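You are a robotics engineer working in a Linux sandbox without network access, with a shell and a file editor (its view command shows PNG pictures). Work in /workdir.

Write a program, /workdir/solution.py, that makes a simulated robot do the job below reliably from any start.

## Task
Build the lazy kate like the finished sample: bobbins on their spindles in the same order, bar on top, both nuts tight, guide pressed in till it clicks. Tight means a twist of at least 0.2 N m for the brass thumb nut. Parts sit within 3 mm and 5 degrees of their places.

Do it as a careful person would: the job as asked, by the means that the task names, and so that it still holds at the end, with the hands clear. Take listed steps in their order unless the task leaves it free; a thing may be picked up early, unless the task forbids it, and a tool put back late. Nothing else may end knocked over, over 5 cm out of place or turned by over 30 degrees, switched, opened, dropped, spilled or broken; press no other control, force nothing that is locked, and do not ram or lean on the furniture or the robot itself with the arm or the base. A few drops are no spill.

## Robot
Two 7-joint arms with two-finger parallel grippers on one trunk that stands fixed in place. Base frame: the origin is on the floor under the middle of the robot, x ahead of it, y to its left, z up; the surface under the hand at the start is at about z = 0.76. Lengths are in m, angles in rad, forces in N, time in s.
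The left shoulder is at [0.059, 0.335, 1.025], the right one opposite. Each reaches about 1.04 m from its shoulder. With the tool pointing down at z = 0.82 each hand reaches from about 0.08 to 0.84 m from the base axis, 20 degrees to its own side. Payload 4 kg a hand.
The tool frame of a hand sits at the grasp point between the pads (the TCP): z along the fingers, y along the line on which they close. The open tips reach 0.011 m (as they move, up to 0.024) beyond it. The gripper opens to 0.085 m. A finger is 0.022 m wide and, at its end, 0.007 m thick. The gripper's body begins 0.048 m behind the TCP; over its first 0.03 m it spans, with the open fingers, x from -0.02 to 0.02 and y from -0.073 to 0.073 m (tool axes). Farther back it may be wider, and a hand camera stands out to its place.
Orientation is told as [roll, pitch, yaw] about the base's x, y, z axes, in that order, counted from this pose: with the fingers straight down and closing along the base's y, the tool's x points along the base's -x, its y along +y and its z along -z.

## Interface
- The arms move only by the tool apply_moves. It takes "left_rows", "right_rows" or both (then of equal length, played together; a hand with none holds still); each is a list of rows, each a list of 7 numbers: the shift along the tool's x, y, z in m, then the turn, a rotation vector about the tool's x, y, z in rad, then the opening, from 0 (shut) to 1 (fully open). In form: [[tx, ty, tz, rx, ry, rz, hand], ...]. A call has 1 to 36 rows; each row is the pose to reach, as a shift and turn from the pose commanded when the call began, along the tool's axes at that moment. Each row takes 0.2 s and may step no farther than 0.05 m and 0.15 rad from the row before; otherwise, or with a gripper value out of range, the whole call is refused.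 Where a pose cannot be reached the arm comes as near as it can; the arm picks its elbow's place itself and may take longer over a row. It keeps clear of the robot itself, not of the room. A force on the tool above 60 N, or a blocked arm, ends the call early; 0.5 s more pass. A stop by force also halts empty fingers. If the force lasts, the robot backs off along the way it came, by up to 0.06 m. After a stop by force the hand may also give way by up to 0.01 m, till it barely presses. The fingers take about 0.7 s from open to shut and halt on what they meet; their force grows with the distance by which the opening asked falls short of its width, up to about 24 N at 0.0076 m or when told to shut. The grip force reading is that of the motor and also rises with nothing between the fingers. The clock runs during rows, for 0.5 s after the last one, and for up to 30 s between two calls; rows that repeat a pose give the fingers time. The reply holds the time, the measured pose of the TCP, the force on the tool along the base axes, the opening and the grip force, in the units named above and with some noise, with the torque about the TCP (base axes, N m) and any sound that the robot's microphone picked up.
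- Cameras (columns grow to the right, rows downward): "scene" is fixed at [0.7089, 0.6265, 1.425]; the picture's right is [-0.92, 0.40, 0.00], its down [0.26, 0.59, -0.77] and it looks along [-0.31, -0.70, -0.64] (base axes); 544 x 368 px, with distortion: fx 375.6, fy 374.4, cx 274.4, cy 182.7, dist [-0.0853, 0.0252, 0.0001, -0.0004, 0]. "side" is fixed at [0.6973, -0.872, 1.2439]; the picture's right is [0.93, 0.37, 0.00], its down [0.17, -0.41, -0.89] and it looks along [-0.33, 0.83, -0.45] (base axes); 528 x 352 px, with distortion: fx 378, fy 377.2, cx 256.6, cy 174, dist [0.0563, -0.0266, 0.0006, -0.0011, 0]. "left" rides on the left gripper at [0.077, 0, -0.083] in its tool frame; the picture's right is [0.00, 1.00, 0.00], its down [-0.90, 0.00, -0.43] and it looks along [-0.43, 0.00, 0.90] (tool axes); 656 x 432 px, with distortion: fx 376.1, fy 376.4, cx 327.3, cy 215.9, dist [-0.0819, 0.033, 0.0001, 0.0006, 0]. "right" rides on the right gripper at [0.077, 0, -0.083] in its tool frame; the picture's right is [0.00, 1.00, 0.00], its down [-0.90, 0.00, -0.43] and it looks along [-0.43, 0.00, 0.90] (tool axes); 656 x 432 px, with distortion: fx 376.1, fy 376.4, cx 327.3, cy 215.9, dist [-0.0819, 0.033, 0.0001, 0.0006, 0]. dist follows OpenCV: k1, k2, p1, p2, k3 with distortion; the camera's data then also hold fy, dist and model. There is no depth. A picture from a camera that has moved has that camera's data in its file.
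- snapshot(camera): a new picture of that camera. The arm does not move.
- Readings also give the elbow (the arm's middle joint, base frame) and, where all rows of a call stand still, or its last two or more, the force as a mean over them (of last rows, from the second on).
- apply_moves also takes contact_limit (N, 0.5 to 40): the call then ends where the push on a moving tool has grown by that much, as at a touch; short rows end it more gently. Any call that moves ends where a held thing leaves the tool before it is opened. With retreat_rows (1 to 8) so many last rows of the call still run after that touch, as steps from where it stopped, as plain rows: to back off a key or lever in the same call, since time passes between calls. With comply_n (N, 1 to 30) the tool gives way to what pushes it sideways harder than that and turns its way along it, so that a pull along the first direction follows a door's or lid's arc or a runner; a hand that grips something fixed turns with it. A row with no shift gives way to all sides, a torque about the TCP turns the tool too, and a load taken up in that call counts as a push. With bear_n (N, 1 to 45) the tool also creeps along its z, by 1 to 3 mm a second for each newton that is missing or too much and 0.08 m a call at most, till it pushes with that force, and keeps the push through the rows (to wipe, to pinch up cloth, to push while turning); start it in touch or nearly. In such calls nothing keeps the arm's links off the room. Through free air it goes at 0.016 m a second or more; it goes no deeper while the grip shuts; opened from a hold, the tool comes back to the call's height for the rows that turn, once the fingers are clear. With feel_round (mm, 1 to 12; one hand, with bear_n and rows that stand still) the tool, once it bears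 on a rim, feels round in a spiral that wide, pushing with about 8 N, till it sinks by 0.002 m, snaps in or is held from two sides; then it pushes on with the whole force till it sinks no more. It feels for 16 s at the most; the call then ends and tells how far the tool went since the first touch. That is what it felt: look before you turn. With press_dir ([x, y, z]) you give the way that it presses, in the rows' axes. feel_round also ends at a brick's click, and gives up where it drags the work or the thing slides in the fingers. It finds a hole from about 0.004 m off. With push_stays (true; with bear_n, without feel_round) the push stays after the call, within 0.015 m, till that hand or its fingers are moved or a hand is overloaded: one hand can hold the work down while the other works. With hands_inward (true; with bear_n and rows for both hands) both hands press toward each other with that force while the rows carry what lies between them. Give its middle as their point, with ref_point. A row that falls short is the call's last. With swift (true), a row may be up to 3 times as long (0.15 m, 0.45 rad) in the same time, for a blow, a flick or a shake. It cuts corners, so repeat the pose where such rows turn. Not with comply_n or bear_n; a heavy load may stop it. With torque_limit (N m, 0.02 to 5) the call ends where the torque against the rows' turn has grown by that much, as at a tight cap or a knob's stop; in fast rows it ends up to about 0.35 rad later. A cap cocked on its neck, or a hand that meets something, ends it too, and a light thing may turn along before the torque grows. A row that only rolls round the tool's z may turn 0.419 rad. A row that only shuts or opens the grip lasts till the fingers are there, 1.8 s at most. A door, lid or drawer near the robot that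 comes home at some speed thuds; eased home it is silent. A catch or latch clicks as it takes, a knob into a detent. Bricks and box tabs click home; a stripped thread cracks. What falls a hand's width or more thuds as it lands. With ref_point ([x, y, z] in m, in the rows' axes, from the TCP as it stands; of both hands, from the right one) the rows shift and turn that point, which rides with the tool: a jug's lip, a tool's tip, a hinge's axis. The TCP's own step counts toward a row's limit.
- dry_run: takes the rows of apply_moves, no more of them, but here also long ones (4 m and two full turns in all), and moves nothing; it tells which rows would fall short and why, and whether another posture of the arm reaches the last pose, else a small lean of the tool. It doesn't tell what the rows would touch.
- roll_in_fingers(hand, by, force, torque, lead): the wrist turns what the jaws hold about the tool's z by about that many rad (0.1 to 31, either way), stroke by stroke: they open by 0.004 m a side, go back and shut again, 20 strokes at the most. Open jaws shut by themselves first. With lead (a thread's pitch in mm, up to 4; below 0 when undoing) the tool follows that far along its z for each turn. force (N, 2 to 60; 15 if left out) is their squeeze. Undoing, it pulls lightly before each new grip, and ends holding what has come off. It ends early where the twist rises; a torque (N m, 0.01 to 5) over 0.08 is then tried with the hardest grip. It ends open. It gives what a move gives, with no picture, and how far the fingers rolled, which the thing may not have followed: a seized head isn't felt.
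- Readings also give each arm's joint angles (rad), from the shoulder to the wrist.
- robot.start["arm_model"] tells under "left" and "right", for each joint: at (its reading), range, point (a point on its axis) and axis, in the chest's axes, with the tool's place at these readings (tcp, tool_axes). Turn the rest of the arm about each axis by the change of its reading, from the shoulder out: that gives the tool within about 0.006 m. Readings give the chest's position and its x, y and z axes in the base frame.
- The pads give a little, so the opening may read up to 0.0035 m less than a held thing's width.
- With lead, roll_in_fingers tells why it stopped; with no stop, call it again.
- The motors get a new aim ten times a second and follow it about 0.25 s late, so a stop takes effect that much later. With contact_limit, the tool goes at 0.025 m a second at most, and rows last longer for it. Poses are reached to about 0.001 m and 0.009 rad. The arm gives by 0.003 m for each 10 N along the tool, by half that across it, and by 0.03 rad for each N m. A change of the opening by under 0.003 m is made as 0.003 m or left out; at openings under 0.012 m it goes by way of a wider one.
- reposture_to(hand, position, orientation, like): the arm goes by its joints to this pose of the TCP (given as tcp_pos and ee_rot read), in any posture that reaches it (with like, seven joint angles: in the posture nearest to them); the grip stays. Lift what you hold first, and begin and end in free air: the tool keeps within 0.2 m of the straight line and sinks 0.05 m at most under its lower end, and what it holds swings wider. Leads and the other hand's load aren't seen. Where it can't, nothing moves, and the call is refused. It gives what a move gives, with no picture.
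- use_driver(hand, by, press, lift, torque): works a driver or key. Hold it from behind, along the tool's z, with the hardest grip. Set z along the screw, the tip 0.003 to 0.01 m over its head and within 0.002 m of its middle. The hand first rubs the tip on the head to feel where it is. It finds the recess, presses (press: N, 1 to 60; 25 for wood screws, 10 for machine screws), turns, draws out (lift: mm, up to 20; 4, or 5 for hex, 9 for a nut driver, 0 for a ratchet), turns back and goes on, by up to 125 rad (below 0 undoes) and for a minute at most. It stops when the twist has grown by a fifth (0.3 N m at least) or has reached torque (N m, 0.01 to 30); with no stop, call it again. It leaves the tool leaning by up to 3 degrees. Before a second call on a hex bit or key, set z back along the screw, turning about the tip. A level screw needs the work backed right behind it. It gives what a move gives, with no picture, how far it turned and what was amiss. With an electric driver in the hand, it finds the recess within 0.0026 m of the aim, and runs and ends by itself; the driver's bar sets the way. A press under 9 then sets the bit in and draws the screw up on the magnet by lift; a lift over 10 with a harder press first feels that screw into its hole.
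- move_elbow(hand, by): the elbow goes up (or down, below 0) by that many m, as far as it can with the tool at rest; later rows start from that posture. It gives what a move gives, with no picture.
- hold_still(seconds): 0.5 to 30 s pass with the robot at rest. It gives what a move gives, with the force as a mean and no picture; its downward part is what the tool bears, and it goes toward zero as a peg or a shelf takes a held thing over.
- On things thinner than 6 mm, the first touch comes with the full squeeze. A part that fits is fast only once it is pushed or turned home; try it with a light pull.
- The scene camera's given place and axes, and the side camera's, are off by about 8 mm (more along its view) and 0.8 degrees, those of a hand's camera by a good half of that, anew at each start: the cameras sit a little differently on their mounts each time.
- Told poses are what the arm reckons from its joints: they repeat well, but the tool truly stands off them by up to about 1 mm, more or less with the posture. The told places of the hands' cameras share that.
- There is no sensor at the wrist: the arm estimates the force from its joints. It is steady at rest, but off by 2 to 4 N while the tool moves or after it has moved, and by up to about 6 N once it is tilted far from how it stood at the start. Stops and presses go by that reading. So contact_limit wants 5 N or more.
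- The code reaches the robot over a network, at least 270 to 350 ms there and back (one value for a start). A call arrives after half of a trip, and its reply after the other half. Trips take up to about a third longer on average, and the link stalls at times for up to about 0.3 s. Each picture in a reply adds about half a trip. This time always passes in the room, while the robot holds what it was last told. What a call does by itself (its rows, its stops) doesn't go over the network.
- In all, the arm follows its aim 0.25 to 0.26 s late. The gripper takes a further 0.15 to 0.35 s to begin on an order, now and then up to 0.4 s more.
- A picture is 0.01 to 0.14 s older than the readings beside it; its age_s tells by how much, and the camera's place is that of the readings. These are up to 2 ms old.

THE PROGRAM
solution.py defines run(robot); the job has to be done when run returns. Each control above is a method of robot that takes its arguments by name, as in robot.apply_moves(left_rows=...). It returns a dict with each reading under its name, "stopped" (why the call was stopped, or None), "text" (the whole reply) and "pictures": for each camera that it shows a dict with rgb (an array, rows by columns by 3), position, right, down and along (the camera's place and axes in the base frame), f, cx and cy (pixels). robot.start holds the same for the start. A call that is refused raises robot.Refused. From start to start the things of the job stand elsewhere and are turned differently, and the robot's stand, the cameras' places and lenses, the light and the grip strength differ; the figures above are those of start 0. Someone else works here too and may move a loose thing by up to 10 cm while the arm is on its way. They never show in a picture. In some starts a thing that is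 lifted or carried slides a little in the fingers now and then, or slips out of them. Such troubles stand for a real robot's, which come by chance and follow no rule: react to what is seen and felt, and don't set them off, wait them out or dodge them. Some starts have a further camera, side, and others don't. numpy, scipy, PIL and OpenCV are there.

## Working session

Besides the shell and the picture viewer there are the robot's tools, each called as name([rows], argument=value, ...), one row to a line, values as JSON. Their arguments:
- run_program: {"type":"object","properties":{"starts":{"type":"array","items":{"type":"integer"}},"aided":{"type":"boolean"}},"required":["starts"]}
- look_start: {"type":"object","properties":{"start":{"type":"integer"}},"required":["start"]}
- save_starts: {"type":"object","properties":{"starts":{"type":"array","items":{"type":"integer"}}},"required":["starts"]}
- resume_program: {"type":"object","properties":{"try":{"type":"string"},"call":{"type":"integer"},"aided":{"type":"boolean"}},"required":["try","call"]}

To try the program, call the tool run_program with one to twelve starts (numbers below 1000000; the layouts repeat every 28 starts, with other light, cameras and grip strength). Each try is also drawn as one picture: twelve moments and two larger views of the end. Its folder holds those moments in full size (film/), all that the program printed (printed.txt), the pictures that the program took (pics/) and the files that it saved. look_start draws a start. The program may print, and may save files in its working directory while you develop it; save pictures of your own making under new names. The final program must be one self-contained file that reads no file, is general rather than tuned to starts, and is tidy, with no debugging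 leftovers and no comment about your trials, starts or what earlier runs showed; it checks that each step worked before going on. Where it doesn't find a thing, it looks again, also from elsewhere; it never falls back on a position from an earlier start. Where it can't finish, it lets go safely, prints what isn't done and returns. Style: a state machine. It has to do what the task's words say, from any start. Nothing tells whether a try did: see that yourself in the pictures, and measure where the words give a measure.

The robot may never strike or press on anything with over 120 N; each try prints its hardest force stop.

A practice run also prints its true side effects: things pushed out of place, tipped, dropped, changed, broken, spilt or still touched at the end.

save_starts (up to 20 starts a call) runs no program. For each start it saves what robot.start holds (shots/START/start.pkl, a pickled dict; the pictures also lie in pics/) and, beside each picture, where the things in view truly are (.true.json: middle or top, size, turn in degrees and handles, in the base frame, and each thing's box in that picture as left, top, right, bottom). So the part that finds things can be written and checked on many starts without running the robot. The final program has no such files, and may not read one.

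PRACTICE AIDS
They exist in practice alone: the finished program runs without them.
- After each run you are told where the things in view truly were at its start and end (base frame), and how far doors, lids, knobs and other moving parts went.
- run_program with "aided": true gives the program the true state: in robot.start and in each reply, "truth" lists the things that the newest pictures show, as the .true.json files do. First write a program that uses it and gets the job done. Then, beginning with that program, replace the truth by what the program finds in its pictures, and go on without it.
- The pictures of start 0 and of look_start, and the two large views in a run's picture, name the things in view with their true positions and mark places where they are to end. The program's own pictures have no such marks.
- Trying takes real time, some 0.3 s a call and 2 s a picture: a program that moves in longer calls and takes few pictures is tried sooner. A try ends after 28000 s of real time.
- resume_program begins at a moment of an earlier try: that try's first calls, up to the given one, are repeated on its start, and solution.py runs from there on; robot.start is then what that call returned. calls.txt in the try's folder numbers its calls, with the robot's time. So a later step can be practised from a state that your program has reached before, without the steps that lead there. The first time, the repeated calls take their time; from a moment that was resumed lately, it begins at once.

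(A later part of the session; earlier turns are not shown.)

```bash
cd /workdir; cat dev/p1_core.py dev/p2_shapes.py
```

```text
"""Builds the lazy kate: spindles, bobbins, top bar, thumb nuts and thread guide."""
import contextlib
import functools
import itertools
from collections import namedtuple

import cv2
import numpy as np
from scipy.spatial.transform import Rotation, Slerp

# ---------------------------------------------------------------- dimensions (m)

TABLE = 0.760
BOARD = 0.0295
POST, STUD = 0.1075, 0.1345
PITCH, STUD_SPAN, GUIDE_AHEAD = 0.068, 0.115, 0.058
STAND, TABLE_AHEAD = 0.032, 0.235
NUT_TRAVEL, THREAD_ANGLE = 0.006, 6 * 2 * np.pi

FULL_OPENING = 0.085
UPPER_ARM, FOREARM, WRIST_TO_TCP = 0.4207, 0.3145, 0.3095
CAMERA_PLACE, CAMERA_PITCH = np.array([0.077, 0.0, -0.083]), 0.445

UP = np.array([0.0, 0.0, 1.0])

Pose = namedtuple("Pose", "p R")


class StepFailed(Exception):
    """A step did not have the effect that it should have."""


# ---------------------------------------------------------------- geometry

def norm(v):
    return np.linalg.norm(v, axis=-1)


def unit(v):
    return v / np.maximum(norm(v), 1e-12)[..., None]


def wrap(angle):
    return (angle + np.pi) % (2 * np.pi) - np.pi


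def turn(vector):
    return Rotation.from_rotvec(vector).as_matrix()


def turn_of(R):
    return Rotation.from_matrix(R).as_rotvec()


def heading(angle):
    return np.array([np.cos(angle), np.sin(angle), 0.0])


def bearing(v):
    return float(np.arctan2(v[1], v[0]))


def at_height(p, z):
    return np.array([p[0], p[1], z])


def to_world(pose, points):
    return pose.p + np.asarray(points) @ pose.R.T


def to_local(pose, points):
    return (points - pose.p) @ pose.R


def compose(a, b):
    return Pose(to_world(a, b.p), a.R @ b.R)


def inverse(a):
    return Pose(-a.p @ a.R, a.R.T)


def shifted(pose, shift):
    return Pose(pose.p + shift, pose.R)


def nudged(pose, twist):
    return Pose(pose.p + twist[:3], turn(twist[3:]) @ pose.R)


def turned_about(pose, point, vector):
    R = turn(vector)
    return Pose(point + R @ (pose.p - point), R @ pose.R)


def tool_axes(azimuth, tilt):
    """Fingers pointing down and, by tilt, towards azimuth; jaws level, camera on the upper side."""
    ahead = heading(azimuth)
    x = np.cos(tilt) * ahead + np.sin(tilt) * UP
    z = np.sin(tilt) * ahead - np.cos(tilt) * UP
    return np.column_stack([x, np.cross(z, x), z])


def between(a, b, step, angle_step):
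    """Poses after a up to b, evenly spaced."""
    w = turn_of(b.R @ a.R.T)
    n = max(1, int(np.ceil(max(norm(b.p - a.p) / step, norm(w) / angle_step))))
    return [Pose(a.p + (b.p - a.p) * k / n, turn(w * k / n) @ a.R) for k in range(1, n + 1)]


def along_route(route, step, angle_step):
    return [pose for a, b in zip(route, route[1:]) for pose in between(a, b, step, angle_step)]


# ---------------------------------------------------------------- shapes

CLOTH, DARK, PINE, BEECH = (70, 78, 100), (60, 35, 20), (240, 212, 160), (220, 188, 130)
BROWN, CREAM, BRASS, WHITE = (175, 115, 80), (245, 232, 210), (215, 180, 70), (235, 232, 228)
STEEL, DULL_BRASS, UNKNOWN = (170, 165, 160), (145, 110, 40), (np.nan, np.nan, np.nan)


class Solid:
    """A box, or a cylinder along z, in the axes of the thing that it belongs to."""

    def __init__(self, low, high, colour, is_round):
        self.centre, self.half = np.add(high, low) / 2, np.abs(np.subtract(high, low)) / 2
        self.colour, self.is_round = np.array(colour, float), is_round

    def moved(self, shift):
        return Solid(self.centre - self.half + shift, self.centre + self.half + shift, self.colour, self.is_round)

    def distance(self, points):
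        q = np.abs(points - self.centre)
        if self.is_round:
            q = np.stack([np.hypot(q[..., 0], q[..., 1]), q[..., 2]], -1) - self.half[1:]
        else:
            q = q - self.half
        return norm(np.maximum(q, 0.0)) + np.minimum(q.max(-1), 0.0)

    def entry(self, origin, rays):
        """How far each ray (a column) runs before it enters; inf where it misses."""
        o = origin - self.centre
        with np.errstate(all="ignore"):
            a, b = (-self.half - o)[:, None] / rays, (self.half - o)[:, None] / rays
            near, far = np.minimum(a, b), np.maximum(a, b)
            if self.is_round:
                across = rays[0] ** 2 + rays[1] ** 2
                middle = -(o[:2] @ rays[:2]) / across
                span = np.sqrt(middle ** 2 - (o[:2] @ o[:2] - self.half[0] ** 2) / across)
                near[0], far[0] = middle - span, middle + span
            near, far = near.max(0), far.min(0)
            return np.where((near <= far) & (near > 0), near, np.inf)

    def edges(self, eye, spacing):
        """Points and directions on every line that may show as an outline from the eye."""
        def line(middle, axis):
            n = int(np.clip(2 * self.half[axis] / spacing, 1, 24))
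            along = np.eye(3)[axis]
            return middle + np.outer((2 * np.arange(n) + 1 - n) / n * self.half[axis], along), np.tile(along, (n, 1))

        if self.is_round:
            r, offset = self.half[0], eye - self.centre
            angles = np.linspace(0, 2 * np.pi, int(np.clip(2 * np.pi * r / spacing, 16, 48)), endpoint=False)
            ring = np.stack([np.cos(angles), np.sin(angles), 0 * angles], 1)
            ends = (-1, 1) if self.half[2] > 1e-4 else (0,)
            lines = [(r * ring + end * self.half[2] * UP, np.cross(UP, ring)) for end in ends]
            if norm(offset[:2]) > r and len(ends) > 1:
                graze = np.arccos(r / norm(offset[:2]))
                lines += [line(r * heading(bearing(offset) + side * graze), 2) for side in (-1, 1)]
        elif self.half[2] > 1e-4:
            lines = [line(self.half * np.roll([0, a, b], axis), axis)
                     for axis in range(3) for a in (-1, 1) for b in (-1, 1)]
        else:
            lines = [line(self.half * np.eye(3)[1 - axis] * side, axis) for axis in range(2) for side in (-1, 1)]
        return np.vstack([p for p, _ in lines]) + self.centre, np.vstack([d for _, d in lines])

    def surface(self, spacing):
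        ticks = [np.linspace(-1, 1, int(np.ceil(2 * h / spacing)) + 1) for h in self.half]
        grid = np.stack(np.meshgrid(*ticks), -1).reshape(-1, 3)
        grid = grid[np.abs(grid).max(1) == 1]
        if self.is_round:
            grid[:, :2] = unit(grid[:, :2]) * np.abs(grid[:, :2]).max(1, keepdims=True)
        return self.centre + grid * self.half


def block(x, y, z, colour=UNKNOWN):
    return Solid(*zip(x, y, z), colour, False)


def slab(x, y, thickness, colour):
    """A board whose top alone has a known colour, as its sides may lie in any shade."""
    return [block(x, y, (-1e-4, 0.0), colour), block(x, y, (-thickness, -1e-4))]


def rod(radius, z, colour=UNKNOWN, x=0.0, y=0.0):
    return Solid((x - radius, y - radius, z[0]), (x + radius, y + radius, z[1]), colour, True)


def hole(radius, z, x=0.0, y=0.0):
    return rod(radius, (z - 5e-5, z + 5e-5), DARK, x, y)


SLOTS = (-PITCH, 0.0, PITCH)
STUDS = (-STUD_SPAN, STUD_SPAN)
STAND_SLOTS = (-0.075, -0.025, 0.025, 0.075)
FRAME = [*slab((-0.078, 0.035), (-0.13, 0.13), 0.025, PINE), *[rod(0.0091, (0.0, POST), BEECH, y=y) for y in STUDS]]
SHAPES = {
    "base": [*FRAME, *[rod(0.003, (POST, STUD), STEEL, y=y) for y in STUDS],
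             *[hole(0.0048, 0.0, y=y) for y in SLOTS], hole(0.0048, 0.0, x=-GUIDE_AHEAD)],
    "sample": [*FRAME, rod(0.0095, (0.0, 0.04), WHITE, x=-GUIDE_AHEAD),
               block((-0.013, 0.013), (-0.13, 0.13), (POST, POST + 0.014), BROWN),
               *[rod(0.0135, (POST + 0.014, POST + 0.03), BRASS, y=y) for y in STUDS],
               block((0.0, 0.025), (-0.075, 0.075), (POST + 0.014, 0.16)),
               *[rod(0.026, (0.0, 0.098), y=y) for y in SLOTS]],
    "stand": slab((-0.025, 0.025), (-0.095, 0.095), STAND, BROWN),
    "spindle": [rod(0.005, (-0.0715, 0.03), BEECH), rod(0.005, (0.03, 0.0715), PINE), rod(0.003, (-0.074, 0.074), BEECH)],
    "bobbin": [rod(0.026, (0.039, 0.049), CREAM), rod(0.026, (-0.049, -0.039), CREAM),
               rod(0.0235, (-0.039, 0.039)), hole(0.006, 0.049), hole(0.006, -0.049)],
    "bar": [block((-0.013, 0.013), (-0.13, 0.13), (-0.007, 0.007), BROWN),
            *[hole(0.006, z, y=y) for y in SLOTS for z in (-0.007, 0.007)],
            *[hole(0.0038, z, y=y) for y in STUDS for z in (-0.007, 0.007)]],
    "nut": [rod(0.0133, (0.0078, 0.008), BRASS), rod(0.0133, (-0.004, 0.0078), DULL_BRASS),
            rod(0.008, (-0.008, -0.004), DULL_BRASS), hole(0.003, 0.008), hole(0.003, -0.008)],
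    "guide": [rod(0.0095, (0.012, 0.028), WHITE), rod(0.0095, (-0.012, 0.001), WHITE),
              rod(0.006, (0.001, 0.012), WHITE), rod(0.005, (-0.026, -0.012), BRASS),
              rod(0.003, (-0.028, -0.026), BRASS)],
}


def finger_reach(width):
    """How far the fingertips stand beyond the TCP."""
    return 0.024 + 0.057 * (np.sqrt(1 - (width / 0.114 - 0.1) ** 2) - 0.995)


def gripper_shape(width):
    tip, gap = finger_reach(width), width / 2
    shape = [block((-0.02, 0.02), (-0.037, 0.037), (-0.105, -0.048)), rod(0.0375, (-0.14, -0.105)),
             rod(0.046, (-WRIST_TO_TCP, -0.14)), block((-0.055, -0.035), (-0.018, 0.018), (-0.125, -0.085)),
             block((0.062, 0.097), (-0.02, 0.02), (-0.125, -0.088)),
             block((0.04, 0.08), (-0.045, 0.045), (-0.165, -0.14))]
    for side in (-1, 1):
        shape += [block((-0.011, 0.011), (side * gap, side * (gap + 0.0075)), (tip - 0.02, tip)),
                  block((-0.011, 0.011), (side * gap, side * (gap + 0.0125)), (tip - 0.0375, tip - 0.02)),
                  block((-0.0135, 0.0135), (side * gap, side * (gap + 0.03)), (tip - 0.06, tip - 0.033)),
                  block((-0.0195, 0.0195), (side * 0.012, side * (0.062 + width / 6)), (-0.09, -0.044))]
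    return shape


class Thing:
    """Something with a shape and a place."""

    def __init__(self, kind, pose, solids=None):
        self.kind, self.pose = kind, pose
        self.solids = solids or SHAPES[kind]
        self.centres, halves = np.array([[solid.centre, solid.half] for solid in self.solids]).swapaxes(0, 1)
        self.radii, self.radius = norm(halves), norm(np.abs(self.centres) + halves).max()
        self.thread = None

    def at(self, pose):
        return Thing(self.kind, pose, self.solids)

    def surface(self, spacing):
        return to_world(self.pose, np.vstack([solid.surface(spacing) for solid in self.solids]))

    def distance(self, points):
        local = to_local(self.pose, points)
        return np.min([s.distance(local) for s in self.solids], axis=0)


def first_hit(things, eye, rays):
    """For each ray the number of the solid that it meets first (-1 for none), and its colour."""
    depth, number, count = np.full(len(rays), np.inf), np.full(len(rays), -1), 0
    for thing in things:
        origin, local = to_local(thing.pose, eye), thing.pose.R.T @ rays.T
        offsets = thing.centres - origin
        aside = norm(offsets) ** 2 - np.maximum((offsets @ local).max(1), 0.0) ** 2
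        for i in np.flatnonzero(aside < thing.radii ** 2):
            entry = thing.solids[i].entry(origin, local)
            number[entry < depth] = count + i
            depth = np.minimum(depth, entry)
        count += len(thing.solids)
    return number, np.array([solid.colour for thing in things for solid in thing.solids] + [CLOTH])[number]
```

```bash
cd /workdir; cat dev/p3_vision.py
```

```text
# ---------------------------------------------------------------- pictures

Outline = namedtuple("Outline", "points outward contrast")
Match = namedtuple("Match", "view outline edge normal found")
Fit = namedtuple("Fit", "pose share witnesses points")
BLOOM = 0.8
WORK_AREA = ((0.36, 0.90), (-0.66, 0.72))
UPRIGHT, LYING, TURNED_OVER = (turn([0.0, angle, 0.0]) for angle in (0.0, np.pi / 2, np.pi))


def hue_part(difference, share):
    """A difference of colours less that share of its grey, which changes with glare and shade."""
    return difference - share * difference.mean(-1, keepdims=True)


def outline_of(thing, eye, others, pixel):
    """The thing's colour edges as they show from the eye; pixel is the angle that one pixel spans."""
    spacing = 3 * pixel * norm(thing.pose.p - eye)
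    lines = {i: solid.edges(to_local(thing.pose, eye), spacing)
             for i, solid in enumerate(thing.solids) if np.isfinite(solid.colour[0])}
    owner = np.concatenate([np.full(len(points), i) for i, (points, _) in lines.items()])
    points, directions = (np.vstack(field) for field in zip(*lines.values()))
    rays = unit(to_world(thing.pose, points) - eye)
    across = unit(np.cross(rays, directions @ thing.pose.R.T))
    number, colour = first_hit([thing, *others], eye, np.vstack([rays - 0.6 * pixel * across,
                                                                 rays + 0.6 * pixel * across]))
    mine, colour = number.reshape(2, -1) == owner, colour.reshape(2, -1, 3)
    sign = np.where(mine[0], 1.0, -1.0)[:, None]
    difference = sign * (colour[0] - colour[1])
    keep = (mine[0] != mine[1]) & (np.nan_to_num(norm(hue_part(difference, 0.7))) > 40)
    return Outline(points[keep], (sign * across)[keep], difference[keep])


class View:
    """One picture of a hand camera, freed of distortion."""

    def __init__(self, picture, mount_error, gripper):
        self.K = np.array([[picture["f"], 0, picture["cx"]], [0, picture["fy"], picture["cy"]], [0, 0, 1.0]])
        self.rgb = cv2.undistort(np.asarray(picture["rgb"]), self.K, np.array(picture["dist"], float))
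        self.rgb = self.rgb.astype(np.float32)
        u, _, vt = np.linalg.svd(np.column_stack([picture["right"], picture["down"], picture["along"]]))
        self.told = Pose(np.array(picture["position"], float), u @ vt)
        self.mount_error, self.gripper = mount_error, gripper
        self.pixel, self.slack = 1 / self.K[0, 0], 0.001

    @property
    def camera(self):
        return compose(self.told, Pose(self.mount_error[:3], turn(self.mount_error[3:])))

    def project(self, points):
        q = to_local(self.camera, points) @ self.K.T
        return q[..., :2] / np.maximum(q[..., 2:], 1e-6)

    def contains(self, uv, margin=2):
        return ((uv >= margin) & (uv < np.array(self.rgb.shape[1::-1]) - 1 - margin)).all(-1)

    def sample(self, uv):
        uv = np.clip(uv, -9, 9999).astype(np.float32)
        return cv2.remap(self.rgb, uv[..., 0], uv[..., 1], cv2.INTER_LINEAR, borderMode=cv2.BORDER_REPLICATE)

    def uncovered(self):
        """Where the picture is not filled by the hand's own fingers."""
        mask = np.ones(self.rgb.shape[:2], np.uint8)
        for solid in self.gripper.solids:
            points = to_world(self.gripper.pose, solid.surface(0.01))
            points = points[to_local(self.camera, points)[:, 2] > 0.02]
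            if len(points) > 2:
                cv2.fillConvexPoly(mask, cv2.convexHull(self.project(points).astype(np.int32)), 0)
        return cv2.erode(mask, np.ones((15, 15), np.uint8), borderValue=0)

    def outline(self, thing, others):
        outline = outline_of(thing, self.camera.p, [self.gripper, *others], self.pixel)
        seen = self.contains(self.project(to_world(thing.pose, outline.points)))
        return Outline(*[field[seen] for field in outline])

    def find_edges(self, pose, outline, reach):
        """Searches across the outline for the nearest strong edges of the right contrast."""
        uv = self.project(to_world(pose, outline.points))
        normal = unit((outline.outward @ self.camera.R)[:, :2])
        steps = np.arange(-reach - 1.0, reach + 1.1, 0.5)
        along = np.array([-1.5, 0.0, 1.5])[:, None, None, None] * (normal[:, ::-1] * [1, -1])[:, None]
        grid = (uv[:, None] + steps[:, None] * normal[:, None] + along).reshape(-1, len(steps), 2)
        weights = np.stack([unit(hue_part(outline.contrast, 0.5)), 1.3 * unit(hue_part(outline.contrast, 1.0))], -1)
        level = self.sample(grid).reshape(3, len(uv), -1, 3) @ weights
        slopes = (level[:, :, :-2] - level[:, :, 2:]).max(-1)
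        slope = slopes.mean(0)
        a, b, c = slope[:, :-2], slope[:, 1:-1], slope[:, 2:]
        offset = steps[2:-2] + 0.25 * (a - c) / np.minimum(a - 2 * b + c, -1e-6)
        straight = slopes.min(0)[:, 1:-1] > 0.45 * b
        merit = np.where((b >= a) & (b > c) & straight & (b > 7), b, 0) * np.exp(-(steps[2:-2] / (reach + 1)) ** 2)
        best = np.arange(len(uv)), merit.argmax(1)
        found = merit[best] > 0
        return Match(self, outline, uv + np.where(found, offset[best], 0)[:, None] * normal, normal, found)


def on_table(shift=0.02, yaw=0.2, height=0.0003, lean=0.001):
    """Spread of the six ways in which a thing at rest may be off its assumed place."""
    return np.diag([shift, shift, height, lean, lean, yaw])


def outlines(thing, views, others):
    """The views that show the thing, each with its outline."""
    shown = []
    for view in views:
        offset = to_local(view.camera, thing.pose.p)
        if offset[2] > 0.02 and view.contains(view.project(thing.pose.p), -thing.radius / view.pixel / norm(offset)):
            shown.append((view, view.outline(thing, others)))
    return [(view, outline) for view, outline in shown if len(outline.points) >= 8]


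def match(thing, views, others, reach):
    return [view.find_edges(thing.pose, outline, reach) for view, outline in outlines(thing, views, others)]


def misfit(pose, m):
    """Pixels by which the outline misses each found edge, their change with the thing's pose, and the bright side."""
    points, normal, camera = to_world(pose, m.outline.points[m.found]), m.normal[m.found], m.view.camera
    q = to_local(camera, points)
    slope = np.column_stack([normal, -(normal * q[:, :2]).sum(1) / q[:, 2]]) / (m.view.pixel * q[:, 2:]) @ camera.R.T
    return (((m.view.project(points) - m.edge[m.found]) * normal).sum(1),
            np.hstack([slope, np.cross(points - pose.p, slope)]), np.sign(m.outline.contrast[m.found].sum(1)))


def improve(x, misses, scale):
    """A few robust Gauss-Newton steps on the misfits of some views, in each of which bright things may bloom."""
    for _ in range(5):
        stiffness, pull = np.eye(len(x)), -x
        for miss, change, bright in misses(x):
            weight = 1 / (1 + (miss / scale) ** 2) ** 2 / (0.1 + len(miss) / 200)
            bloom = weight * bright / np.sqrt(weight.sum() + BLOOM ** -2)
            weighted = change.T * weight - np.outer(change.T @ bloom, bloom)
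            stiffness, pull = stiffness + weighted @ change, pull - weighted @ miss
        x = x + np.linalg.solve(stiffness, pull)
    return x


def judge(pose, matches, misfits):
    """The share of the outline that is borne out, where views that bear out little count less."""
    good = np.array([(np.abs(miss) < 1.2).sum() for miss, _, _ in misfits])
    points = np.array([len(m.found) for m in matches])
    witness = good > 0.45 * points
    weight = np.where(witness | (len(matches) < 3), 1.0, 0.5)
    return Fit(pose, weight @ good / max(30, weight @ points), int(witness.sum()), points.sum())


def fit(thing, views, others, freedom, reaches=(6, 4, 3, 2)):
    """Moves the thing's outline onto the pictures' edges, along the columns of freedom and by each view's slack."""
    shown = outlines(thing, views, others)
    common = np.hstack([freedom, np.zeros((6, 3 * len(shown)))])
    ways = {view: common.copy() for view, _ in shown}
    for i, view in enumerate(ways if len(shown) > 1 else ()):
        ways[view][:3, 6 + 3 * i:9 + 3 * i] = view.slack * np.eye(3)

    def place(x, way=common):
        return nudged(thing.pose, way @ x)

    def misses(x):
        for m in matches:
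            miss, change, bright = misfit(place(x, ways[m.view]), m)
            yield miss, change @ ways[m.view], bright

    x = drawn_at = np.zeros(common.shape[1])
    for reach in reaches:
        if norm(common @ (x - drawn_at) * [1, 1, 1, 0.1, 0.1, 0.1]) > 0.003:
            shown, drawn_at = outlines(thing.at(place(x)), ways, others), x
        matches = [view.find_edges(place(x, ways[view]), outline, reach) for view, outline in shown]
        if sum(m.found.sum() for m in matches) < 8:
            return Fit(thing.pose, 0.0, 0, sum(len(m.found) for m in matches))
        x = improve(x, misses, 0.6 * reach)
    return judge(place(x), matches, misses(x))


def candidates(kind, resting, level, views, area, count):
    """Likely places of a thing at rest, from its outline in the plane of that level."""
    thing = Thing(kind, resting)
    cell = 0.0035 if thing.radius > 0.09 else 0.002
    xs, ys = (np.arange(low, high, cell) for low, high in area)
    plane = np.stack([*np.meshgrid(xs, ys, indexing="ij"), np.full((len(xs), len(ys)), level)], -1)
    weights = unit(hue_part(SHAPES[kind][0].colour - CLOTH, 0.5)).astype(np.float32)
    field, looks = np.zeros((*plane.shape[:2], 2), np.float32), np.zeros(plane.shape[:2], np.float32)
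    for view in views:
        uv = view.project(plane).astype(np.float32)
        seen = cv2.remap(view.uncovered, uv, None, cv2.INTER_NEAREST)
        flat = cv2.GaussianBlur(cv2.remap(cv2.blur(view.rgb @ weights, (2, 2)), uv, None, cv2.INTER_LINEAR), (0, 0), 0.8)
        slope = np.stack(np.gradient(flat), -1)
        field += slope / (norm(slope)[..., None] + 6) * seen[..., None]
        looks += seen
    field /= looks[..., None] + 0.7

    outline = outline_of(thing, resting.p + 3 * UP, [], 0.0003)
    points = to_world(resting, outline.points)
    near = np.abs(points[:, 2] - level) < 0.011
    points = (points - resting.p)[near]
    inward = (-outline.outward * np.sign(outline.contrast @ weights)[:, None])[near]
    half = int(norm(points[:, :2]).max() / cell) + 2
    is_round = thing.solids[0].is_round and resting.R[2, 2] ** 2 > 0.5
    span = np.pi if kind in ("base", "sample", "guide", "nut") else np.pi / 2
    yaws = [0.0] if is_round else np.arange(-span, span, min(2.2 / half, 0.2))
    padded = cv2.copyMakeBorder(field, half, half, half, half, cv2.BORDER_CONSTANT)
    best, best_yaw = np.zeros(looks.shape), np.zeros(looks.shape)
    for yaw in yaws:
        R = turn(yaw * UP)
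        cells = np.round(points @ R[:2].T / cell).astype(int) + half
        pattern = np.zeros((2 * half + 1, 2 * half + 1, 2), np.float32)
        np.add.at(pattern, tuple(cells.T), inward @ R[:2].T / len(points))
        score = cv2.matchTemplate(padded, pattern, cv2.TM_CCORR)
        best_yaw[score > best] = yaw
        best = np.maximum(best, score)
    peaks = np.argwhere((best == cv2.dilate(best, np.ones((9, 9), np.uint8))) & (best > 0.12))
    peaks = sorted(map(tuple, peaks), key=lambda peak: -best[peak])[:count]
    return [Pose(at_height(plane[peak], resting.p[2]), turn(best_yaw[peak] * UP) @ resting.R) for peak in peaks]


def fit_singly(base, views):
    """The base fitted in each view by itself, for cameras whose mounts are not known well."""
    return [fit(base, [view], [], on_table(height=0.008, lean=0.01), (14, 10, 7, 3, 2)) for view in views]


def calibrate(mount_error, base, views):
    """Finds how the camera sits on its mount from views of the base; gives the fit of the base."""
    spread, freedom = np.array([0.004, 0.004, 0.006, 0.008, 0.008, 0.008]), on_table(height=0.0007)

    def place(x):
        mount_error[:] = spread * x[:6]
        return nudged(base.pose, freedom @ x[6:])

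    def misses(x):
        pose = place(x)
        for m in matches:
            miss, change, bright = misfit(pose, m)
            shift, spin = change[:, :3], change[:, 3:] + np.cross(pose.p - m.view.camera.p, change[:, :3])
            by_mount = -np.hstack([shift @ m.view.told.R, spin @ m.view.told.R]) * spread
            yield miss, np.hstack([by_mount, change @ freedom]), bright

    matches = [m for view, found in zip(views, fit_singly(base, views)) if found.share > 0.6
               for m in match(base.at(found.pose), [view], [], 2)]
    if len(matches) < 2:
        return Fit(base.pose, 0.0, 0, 0)
    x = improve(np.append(mount_error / spread, np.zeros(6)), misses, 30.0)
    for scale, reach in ((3.0, 5), (2.0, 3), (1.2, 2), (0.8, 2)):
        x = improve(x, misses, scale)
        matches = match(base.at(place(x)), views, [], reach)
    return judge(place(x), matches, misses(x))


def thread_colour(pose, views, others):
    """Share of red, green and blue in the thread of a bobbin that stands or lies there."""
    bobbin, samples = Thing("bobbin", pose), []
    for view in views:
        aims = to_world(pose, bobbin.solids[2].surface(0.008) * [0.7, 0.7, 0.8])
        number, _ = first_hit([bobbin, view.gripper, *others], view.camera.p, unit(aims - view.camera.p))
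        uv = view.project(aims)
        uv = uv[(number == 2) & view.contains(uv)]
        if len(uv):
            samples.append(view.sample(uv[None])[0])
    if sum(map(len, samples)) < 15:
        return None
    colours = np.vstack(samples)
    return np.median(colours / (colours.sum(1, keepdims=True) + 1), axis=0)
```

```bash
cd /workdir; cat dev/p4_arm.py dev/p5_plan.py
```

```text
# ---------------------------------------------------------------- arms

NEAREST, FARTHEST = 0.28, 0.727
READY_JOINTS = [-0.3, -0.08, 0.1, 1.86, -0.2, 0.96, 0.55]
READINGS_ZERO = np.diag([-1.0, 1.0, -1.0])


class FellShort(StepFailed):
    """The arm could not follow."""


class Arm:
    """One arm: its readings, the pose last commanded, and moves in base coordinates."""

    def __init__(self, robot, name):
        self.robot, self.name = robot, name
        side = 1.0 if name == "left" else -1.0
        self.shoulder = np.array(robot.start["chest position"]) + [0.06, 0.335 * side, 0.0]
        self.ready = Pose(np.array([0.44, 0.45 * side, 1.10]), tool_axes(0.0, CAMERA_PITCH))
        self.side = side
        self.reading = robot.start
        self.aim, self.opening = self.pose, self.width
        self.mount_error = np.zeros(6)
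        self.held = None
        self.heard = ""

    @property
    def pose(self):
        R = Rotation.from_euler("xyz", self.reading[self.name + "_ee_rot"]).as_matrix()
        return Pose(np.array(self.reading[self.name + "_tcp_pos"]), R @ READINGS_ZERO)

    @property
    def width(self):
        return self.reading[self.name + "_gripper_width"]

    @property
    def force(self):
        return np.array(self.reading[self.name + "_contact_force"])

    @property
    def moment(self):
        return np.array(self.reading[self.name + "_moment"])

    @property
    def gripper(self):
        return Thing("gripper", self.pose, gripper_shape(self.width))

    @property
    def wrist(self):
        """The wrist with the room that the robot keeps round it."""
        return Thing("wrist", self.pose, [rod(0.08, (-WRIST_TO_TCP - 0.07, -0.1))])

    @property
    def load(self):
        return self.held.at(compose(self.pose, self.held.pose))

    def rows(self, poses):
        hand = float(np.clip(self.opening / FULL_OPENING, 0.0, 1.0))
        p, R = self.aim
        return [[*map(float, (q.p - p) @ R), *map(float, turn_of(R.T @ q.R)), hand] for q in poses]

    def play(self, poses, **options):
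        """Runs one row for each pose; tells whether a touch or a twist stopped it."""
        for i in range(0, len(poses), 36):
            chunk = poses[i:i + 36]
            self.reading = self.robot.apply_moves(**{self.name + "_rows": self.rows(chunk)}, **options)
            stopped, short = self.reading["stopped"], "out of reach" in self.reading["text"]
            self.heard += str(self.reading.get("heard", ""))
            self.aim = self.pose if stopped or short or "bear_n" in options else chunk[-1]
            if self.held and self.opening == 0 and (
                    "left the tool" in str(stopped) or self.width < GRIP_WIDTH[self.held.kind] / 2):
                kind, self.held = self.held.kind, None
                raise StepFailed(f"the {kind} slipped out of the fingers")
            if short and norm(self.pose.p - chunk[-1].p) + 0.1 * norm(turn_of(self.pose.R @ chunk[-1].R.T)) > 0.004:
                raise FellShort(f"the {self.name} hand fell short")
            if stopped and not options:
                raise StepFailed(f"the {self.name} hand met something")
            if stopped:
                return True
        return False

    def move(self, goal, step=0.03, **options):
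        return self.play(between(self.aim, goal, step, 0.1), **options)

    def travel(self, poses):
        """Goes through free air, and there draws the tracked command to what is measured."""
        self.play([*poses, poses[-1]])
        error = np.append(self.pose.p - self.aim.p, turn_of(self.pose.R @ self.aim.R.T))
        self.aim = nudged(self.aim, error * (0.5 if norm(error[:3]) < 0.002 else 1.0))

    def settle(self, goal, point):
        """Goes to the goal and corrects until the point, which rides with the tool, stands right."""
        for _ in range(4):
            self.travel(between(self.aim, goal, 0.01, 0.05))
            if norm((to_world(self.pose, to_local(goal, point)) - point)[:2]) < 0.0004:
                break

    def rise(self, height):
        """Goes up by that much, or as far as the arm can."""
        with contextlib.suppress(FellShort):
            self.travel(between(self.aim, self.within_reach(shifted(self.aim, height * UP)), 0.012, 0.1))

    def bear_down(self, force, **options):
        self.play([self.aim] * 15, bear_n=force, press_dir=(-UP @ self.aim.R).tolist(), **options)

    def grip(self, opening):
        self.opening = opening
        self.play([self.aim, self.aim])

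    def reposture(self):
        angles = Rotation.from_matrix(self.ready.R @ READINGS_ZERO).as_euler("xyz")
        self.reading = self.robot.reposture_to(hand=self.name, position=self.ready.p.tolist(),
                                               orientation=angles.tolist(), like=READY_JOINTS)
        self.aim = self.pose

    @property
    def is_contorted(self):
        return np.abs(np.subtract(self.reading[self.name + "_joint angles"], READY_JOINTS)).max() > 0.9

    def keep_elbow_up(self):
        if self.reading[self.name + "_elbow"][2] < 1.15 and norm(self.to_wrist(self.aim)) < 0.62:
            self.reading = self.robot.move_elbow(hand=self.name, by=0.2)

    def look(self):
        picture = self.robot.snapshot(camera=self.name)["pictures"][self.name]
        return View(picture, self.mount_error, self.gripper)

    def can_follow(self, poses):
        rows = self.rows(poses[::-(len(poses) // 36 + 1)][::-1])
        return "would fall short" not in self.robot.dry_run(**{self.name + "_rows": rows})["text"]

    def to_wrist(self, pose):
        return pose.p - WRIST_TO_TCP * pose.R[:, 2] - self.shoulder

    def wrist_angles(self, pose):
        """Bend of the wrist and twist of the hand for this pose, with the elbow straight up."""
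        reach, line = norm(self.to_wrist(pose)), unit(self.to_wrist(pose))
        hinge = unit(np.cross(UP, line))
        cosine = (reach ** 2 + FOREARM ** 2 - UPPER_ARM ** 2) / (2 * reach * FOREARM)
        forearm = turn(hinge * np.arccos(np.clip(cosine, -1.0, 1.0))) @ line
        y, z = pose.R[:, 1], pose.R[:, 2]
        bend = np.arccos(np.clip(forearm @ z, -1.0, 1.0))
        carried = turn(unit(np.cross(forearm, z)) * bend) @ hinge
        return bend, np.arctan2(np.cross(carried, -y) @ z, -carried @ y)

    def strain(self, pose):
        """How awkward the pose is for this arm; inf where it is out of reach."""
        reach = norm(self.to_wrist(pose))
        if not NEAREST <= reach <= FARTHEST:
            return np.inf
        bend, twist = self.wrist_angles(pose)
        if bend > 1.85 or abs(twist) > 2.6:
            return np.inf
        near_trunk = max(0.0, 0.4 - reach) + max(0.0, 0.3 - norm((self.shoulder + self.to_wrist(pose))[:2]))
        return 0.12 * twist ** 2 + 15 * max(0.0, reach - 0.67) + 100 * max(0.0, reach - 0.71) + 12 * near_trunk

    def within_reach(self, pose, margin=0.0):
        """The pose, shifted level towards or away from the shoulder as far as that is needed."""
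        wrist = self.to_wrist(pose)
        level = np.sqrt(max(np.clip(norm(wrist), NEAREST + margin, FARTHEST - margin) ** 2 - wrist[2] ** 2, 0.0))
        return shifted(pose, (level - norm(wrist[:2])) * heading(bearing(wrist)))


def view_pose(target, azimuth, tilt, distance, lead=0.17):
    """Tool pose whose camera has the target at that distance, by the angle lead above its axis."""
    R, slope = tool_axes(azimuth, tilt), tilt - CAMERA_PITCH + lead
    sight = np.sin(slope) * heading(azimuth) - np.cos(slope) * UP
    return Pose(target - distance * sight - R @ CAMERA_PLACE, R)


# ---------------------------------------------------------------- planning

Plan = namedtuple("Plan", "cost arm part_pose opening grasp seated is_detour")
GRIP_WIDTH = {"spindle": 0.010, "bobbin": 0.052, "bar": 0.026, "nut": 0.0265, "guide": 0.019}
ENTRY = {"spindle": 0.020, "bobbin": 0.128, "bar": 0.027, "nut": 0.007, "guide": 0.016}
HOVER = 0.007
APPROACH = 0.07
STROKE_STEP = 0.14
ALL_ROUND = np.arange(-np.pi, np.pi, np.pi / 12)
HERE = Pose(np.zeros(3), np.eye(3))
CELL, CORNER = 0.004, np.array([0.0, -1.0])


@functools.lru_cache(maxsize=64)
def gripper_points(width):
    shape = gripper_shape(width)
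    return np.vstack([solid.surface(0.014 if i < 6 else 0.007) for i, solid in enumerate(shape)])


def clearance(points, poses, things, enough=0.04):
    """Least distance between the things and points that ride with each of the poses."""
    cloud = np.vstack([to_world(pose, points) for pose in poses])
    least = enough
    for thing in things:
        near = cloud[norm(cloud - thing.pose.p) < thing.radius + least]
        if len(near):
            least = min(least, thing.distance(near).min())
    return least


def crowding(gap):
    return np.inf if gap < 0.0005 else 2.5 * np.exp(-gap / 0.005)


def cheapest(options, further_cost):
    """Of (cost, option) pairs the one whose cost is least once its further cost is added."""
    best = np.inf, None
    for cost, option in sorted(options, key=lambda pair: pair[0]):
        if cost >= best[0]:
            break
        cost += further_cost(option)
        if cost < best[0]:
            best = cost, option
    return best


def is_upright(pose):
    return abs(pose.R[2, 2]) > 0.7


def lowest_point(thing):
    return thing.surface(0.01)[:, 2].min()


def grasp_styles(part):
    """Ways to take the part: (cost, the part's pose as counted, pinched point, azimuths, tilt)."""
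    pose, kind = part.pose, part.kind
    ends = [pose] if kind in ("guide", "nut") else [pose, Pose(pose.p, pose.R @ TURNED_OVER)]
    if kind == "bar":
        pose = max(ends, key=lambda end: end.R[2, 2])
        for sign, along, tilt in itertools.product((1, -1), (0, 0.034, -0.034, 0.06, -0.06), (0.3, 0.55, 0.75, 0.95)):
            cost = 12 * abs(along) + 1.5 * (tilt - 0.3)
            yield cost, pose, to_world(pose, [0, along, 0]), [bearing(sign * pose.R[:, 1])], tilt
    elif is_upright(pose):
        pose = max(ends, key=lambda end: end.R[2, 2])
        height = {"spindle": 0.044, "bobbin": 0.027, "guide": 0.014, "nut": 0.002}[kind]
        for tilt in (0.2, 0.35, 0.5, 0.62, 0.78, 0.95):
            yield 2.5 * abs(tilt - (0.35 if kind == "nut" else 0.5)), pose, to_world(pose, height * UP), ALL_ROUND, tilt
    else:
        heights = {"spindle": (0.044, 0.02, 0.06), "bobbin": (0.025,), "guide": (0.014,), "nut": (0.002,)}[kind]
        for pose, height, sign, tilt in itertools.product(ends, heights, (1, -1), (-0.7, -0.5, -0.3, 0.0, 0.3, 0.6)):
            cost = 20 * abs(height - heights[0]) + abs(tilt + 0.5)
            yield cost, pose, to_world(pose, height * UP), [bearing(sign * pose.R[:, 2])], tilt


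def grasp_pose(part, pinch, azimuth, tilt, floor):
    """Tool pose with the pads on the pinched point and the fingertips just clear of the floor."""
    width = GRIP_WIDTH[part.kind]
    R, tip = tool_axes(azimuth, tilt), finger_reach(width)
    shallow = pinch[2] - floor < 0.015
    pad = np.array([-0.009 * np.sin(tilt), 0.0, tip - 0.005]) if shallow else np.array([0.0, 0.0, tip - 0.018])
    p = pinch - R @ pad
    lowest = p[2] - tip * np.cos(tilt) - 0.011 * abs(np.sin(tilt))
    return Pose(p + max(0.0, floor + min(0.003, 0.15 * width) - lowest) * UP, R)


def seated_poses(kind, in_hand, seat):
    """(cost, tool pose) for each way that the held part may be turned on its seat; the bar may lean a little."""
    if kind != "bar":
        return [(0.0, compose(turned_about(seat, seat.p, spin * UP), inverse(in_hand))) for spin in ALL_ROUND]
    underside = seat.p - 0.007 * UP
    return [(40 * abs(lean), turned_about(compose(turned_about(seat, seat.p, spin * UP), inverse(in_hand)),
                                          underside, lean * seat.R[:, 1]))
            for spin in (0.0, np.pi) for lean in (0.0, 0.025, -0.025, 0.05, -0.05, 0.075, -0.075)]


def release_opening(kind):
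    return GRIP_WIDTH[kind] + (0.007 if kind == "bobbin" else 0.012)


def release_rise(kind, seated, things):
    """How far short of its seat the part is let go, for the fingers to stay clear, and their clearance."""
    points = gripper_points(release_opening(kind))
    gap = -1.0
    for rise in (0.0, 0.015, 0.03, 0.045) if kind == "bobbin" else (0.0,):
        gap = clearance(points, [shifted(seated, z * UP) for z in rise + np.arange(0, 0.08, 0.015)], things)
        if gap > 0.003:
            break
    return rise, gap


def plan_seating(arm, kind, in_hand, seat, things, present=None):
    """The cost and the best tool pose at the seat for a part held like this, with little turn from the present."""
    def first_cost(seated):
        change = norm(turn_of(seated.R @ present.R.T)) if present else 0.0
        return arm.strain(seated) + arm.strain(shifted(seated, (ENTRY[kind] + HOVER) * UP)) + 0.5 * (change > 0.15)

    def further_cost(seated):
        rise, gap = release_rise(kind, seated, things)
        lowest = to_world(seated, gripper_points(release_opening(kind)))[:, 2].min() + rise
        return 30 * rise + crowding(gap) + (np.inf if lowest < TABLE + 0.001 else 0.0)

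    return cheapest([(cost + first_cost(seated), seated) for cost, seated in seated_poses(kind, in_hand, seat)],
                    further_cost)


def plan_grasps(arms, part, others):
    """Ways to take the part, as plans without an end, the easiest first."""
    def further_cost(option):
        grasp, opening = option
        way, points = [shifted(grasp, z * UP) for z in np.linspace(0, APPROACH, 6)], gripper_points(opening)
        return np.inf if to_world(grasp, points)[:, 2].min() < TABLE else crowding(clearance(points, way, others))

    floor, width, plans = lowest_point(part), GRIP_WIDTH[part.kind], []
    for arm, (cost, part_pose, pinch, azimuths, tilt) in itertools.product(arms, grasp_styles(part)):
        grasps = [grasp_pose(part, pinch, azimuth, tilt, floor) for azimuth in azimuths]
        strains = [arm.strain(grasp) + arm.strain(shifted(grasp, APPROACH * UP)) for grasp in grasps]
        taking, best = cheapest([(strain + extra, (grasp, width + margin)) for grasp, strain in zip(grasps, strains)
                                 for margin, extra in ((0.02, 0.0), (0.009, 0.5))], further_cost)
        if best is not None:
            plans.append(Plan(cost + taking, arm, part_pose, best[1], best[0], None, False))
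    return sorted(plans, key=lambda plan: plan.cost)


def plan_transfers(arms, part, seat, others, count=4):
    """The best few ways to take the part from where it is to the seat."""
    plans = []
    for plan in plan_grasps(arms, part, others):
        if len(plans) >= count and plan.cost > plans[count - 1].cost:
            break
        cost, seated = plan_seating(plan.arm, part.kind, compose(inverse(plan.grasp), plan.part_pose), seat, others)
        if seated is not None:
            plans = sorted([*plans, plan._replace(cost=plan.cost + cost, seated=seated)], key=lambda plan: plan.cost)
    return plans


def plan_detours(arms, part, seat, others, spots):
    """Ways to set the part down on one of the spots, turned so that it can be taken to the seat from there."""
    options, points = [], gripper_points(release_opening(part.kind))
    for plan in plan_grasps(arms, part, others)[:12]:
        jaws, axis = plan.grasp.R[:, 1], plan.part_pose.R[:, 1 if part.kind == "bar" else 2]
        slope = np.arctan2(axis[2], axis @ np.cross(jaws, UP))
        tips = (slope, slope - np.pi, *[slope - np.pi / 2] * (part.kind in ("bobbin", "nut")))
        for tip, spin, spot in itertools.product(tips, ALL_ROUND[::3], spots):
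            R = turn(spin * UP) @ turn(tip * jaws)
            laid = Pose(spot, R @ plan.part_pose.R)
            tool = Pose(spot + R @ (plan.grasp.p - plan.part_pose.p), R @ plan.grasp.R)
            if abs(wrap(tip)) < 1.8:
                options.append((plan.cost + plan.arm.strain(tool), plan, laid, tool))
    hopeless = []
    for cost, plan, laid, tool in sorted(options, key=lambda option: option[0]):
        sink = lowest_point(part.at(laid)) - TABLE
        gap = max(0.0, TABLE + 0.001 + sink - to_world(tool, points)[:, 2].min())
        laid, tool = shifted(laid, -sink * UP), shifted(tool, (gap - sink) * UP)
        key = np.append(laid.p, laid.R[:, 1 if part.kind == "bar" else 2] * 0.1)
        if cost == np.inf or len(hopeless) > 40:
            break
        if gap > 0.007 or any(norm(key - other) < 0.03 for other in hopeless) or min(
                clearance(points, [tool], others), clearance(part.at(laid).surface(0.01), [HERE], others)) < 0.008:
            continue
        if any(onward.cost < 7 for onward in plan_transfers(arms, part.at(laid), seat, others, 1)):
            yield plan._replace(cost=cost, seated=tool, is_detour=True)
        else:
            hopeless.append(key)


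def plan_stroke(arm, nut, things):
    """The longest run of tool poses, clockwise round the nut, in which the hand can turn it."""
    points, floor = gripper_points(release_opening("nut")), lowest_point(nut)
    ahead, best = bearing(nut.pose.p - arm.shoulder), []
    for tilt in (0.25, 0.35, 0.45, 0.55):
        poses = [grasp_pose(nut, nut.pose.p + 0.002 * UP, ahead + aside, tilt, floor)
                 for aside in np.arange(1.4, -1.41, -STROKE_STEP)]
        free = [arm.strain(shifted(pose, 0.04 * UP)) < 1.0 and clearance(points, [pose], things) > 0.0015
                for pose in poses]
        for is_free, group in itertools.groupby(zip(free, poses), key=lambda pair: pair[0]):
            stroke = [pose for _, pose in group]
            if is_free and len(stroke) > len(best) + 1:
                best = stroke
    return best


def by_way_of(arm, start, goal):
    """The two poses, with one between them where the hand would otherwise roll round the wrong way."""
    if abs(arm.wrist_angles(start)[1] - arm.wrist_angles(goal)[1]) < 2.4:
        return [start, goal]
    middle = (start.p + goal.p) / 2
    return [start, Pose(middle, tool_axes(bearing(middle - arm.shoulder), 0.6)), goal]


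def cells(points):
    return tuple(np.moveaxis(np.clip((points[..., :2] - CORNER) / CELL, 0, 499).astype(int), -1, 0))


def relief(things):
    """Map of the heights that have to be cleared, with some room round each thing."""
    heights = np.full((500, 500), TABLE, np.float32)
    for thing in things:
        points = thing.surface(CELL)
        np.maximum.at(heights, cells(points), points[:, 2])
    return cv2.dilate(heights, cv2.getStructuringElement(cv2.MORPH_ELLIPSE, (7, 7))) + 0.012


def plan_carry(arm, goal, things, edge):
    """Poses that take the held part to the goal low over the table and away from its edge; none if there are none."""
    start, heights, load = arm.aim, relief(things), arm.held.surface(0.007)
    keys = Rotation.from_matrix([pose.R for pose in by_way_of(arm, start, goal)])
    length = 1.25 * norm((goal.p - start.p)[:2]) + 0.03
    shares = np.linspace(0, 1, 3 + int(max(length / 0.016, (keys[1:] * keys[:-1].inv()).magnitude().sum() / 0.1)))
    turns = Slerp(np.linspace(0, 1, len(keys)), keys)(shares).as_matrix()
    cloud = np.vstack([load, gripper_points(round(arm.width, 3))[::2]]) @ turns.swapaxes(1, 2)
    hang = cloud[:, :len(load), 2].min(1)
    farthest = max(start.p[0], goal.p[0]) + 0.001
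    options = []
    for via in [goal.p[:2], *itertools.product(np.arange(farthest, edge + 0.03, -0.03), np.arange(-0.6, 0.7, 0.04))]:
        corners = np.array([start.p[:2], via, goal.p[:2]])
        way = np.append(0.0, np.cumsum(norm(np.diff(corners, axis=0)) + 1e-6))
        if way[-1] < length + 0.05:
            track = np.column_stack([np.interp(shares * way[-1], way, corners[:, i]) for i in range(2)])
            needed = (heights[cells(track[:, None] + cloud[..., :2])] - cloud[..., 2]).max(1)
            z = np.maximum.accumulate(np.maximum(np.maximum(needed, np.append(needed[1:], 0.0)), start.p[2]))
            risk = (0.02 + np.minimum(z + hang - TABLE, 0.12)) * np.interp(track[:, 0] - edge, (0.03, 0.12), (2.5, 1))
            places = np.column_stack([track, z])
            options.append((risk @ norm(np.diff([start.p, *places], axis=0)), list(map(Pose, places, turns))))
    poses = cheapest(options, lambda poses: 0.0005 * max(map(arm.strain, poses[::3])))[1]
    return along_route([start, poses[0], *poses, goal], 0.02, 0.12) if poses else []


def plan_route(arm, goal, things):
    """Poses that lead up, across and down to the goal, as low as leaves room to spare; none if there is no way."""
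    start = arm.aim
    points = gripper_points(round(max(arm.width, arm.opening), 3))
    if arm.held:
        points = np.vstack([points, arm.held.surface(0.007)])
    at_ends = min(clearance(points, [pose], things, 0.012) for pose in (start, goal)) - 0.002
    margin = np.clip(min(min(FARTHEST - reach, reach - NEAREST)
                         for reach in (norm(arm.to_wrist(pose)) for pose in (start, goal))), 0.0, 0.02)
    best = -np.inf, None
    for z in np.arange(max(start.p[2], goal.p[2]), 1.22, 0.02):
        tops = [arm.within_reach(Pose(at_height(pose.p, z), pose.R), margin) for pose in by_way_of(arm, start, goal)]
        legs = [[arm.within_reach(pose, margin) for pose in along_route(leg, 0.016, 0.06)]
                for leg in ([start, tops[0]], tops, [tops[-1], goal])]
        spare = min(clearance(points, legs[1], things) - 0.022, clearance(points, legs[0] + legs[2], things) - at_ends)
        if spare > best[0]:
            best = spare, legs
        if spare >= 0:
            break
    return [pose for leg in best[1] for pose in leg[::-2][::-1]] if best[0] > -0.018 else []
```

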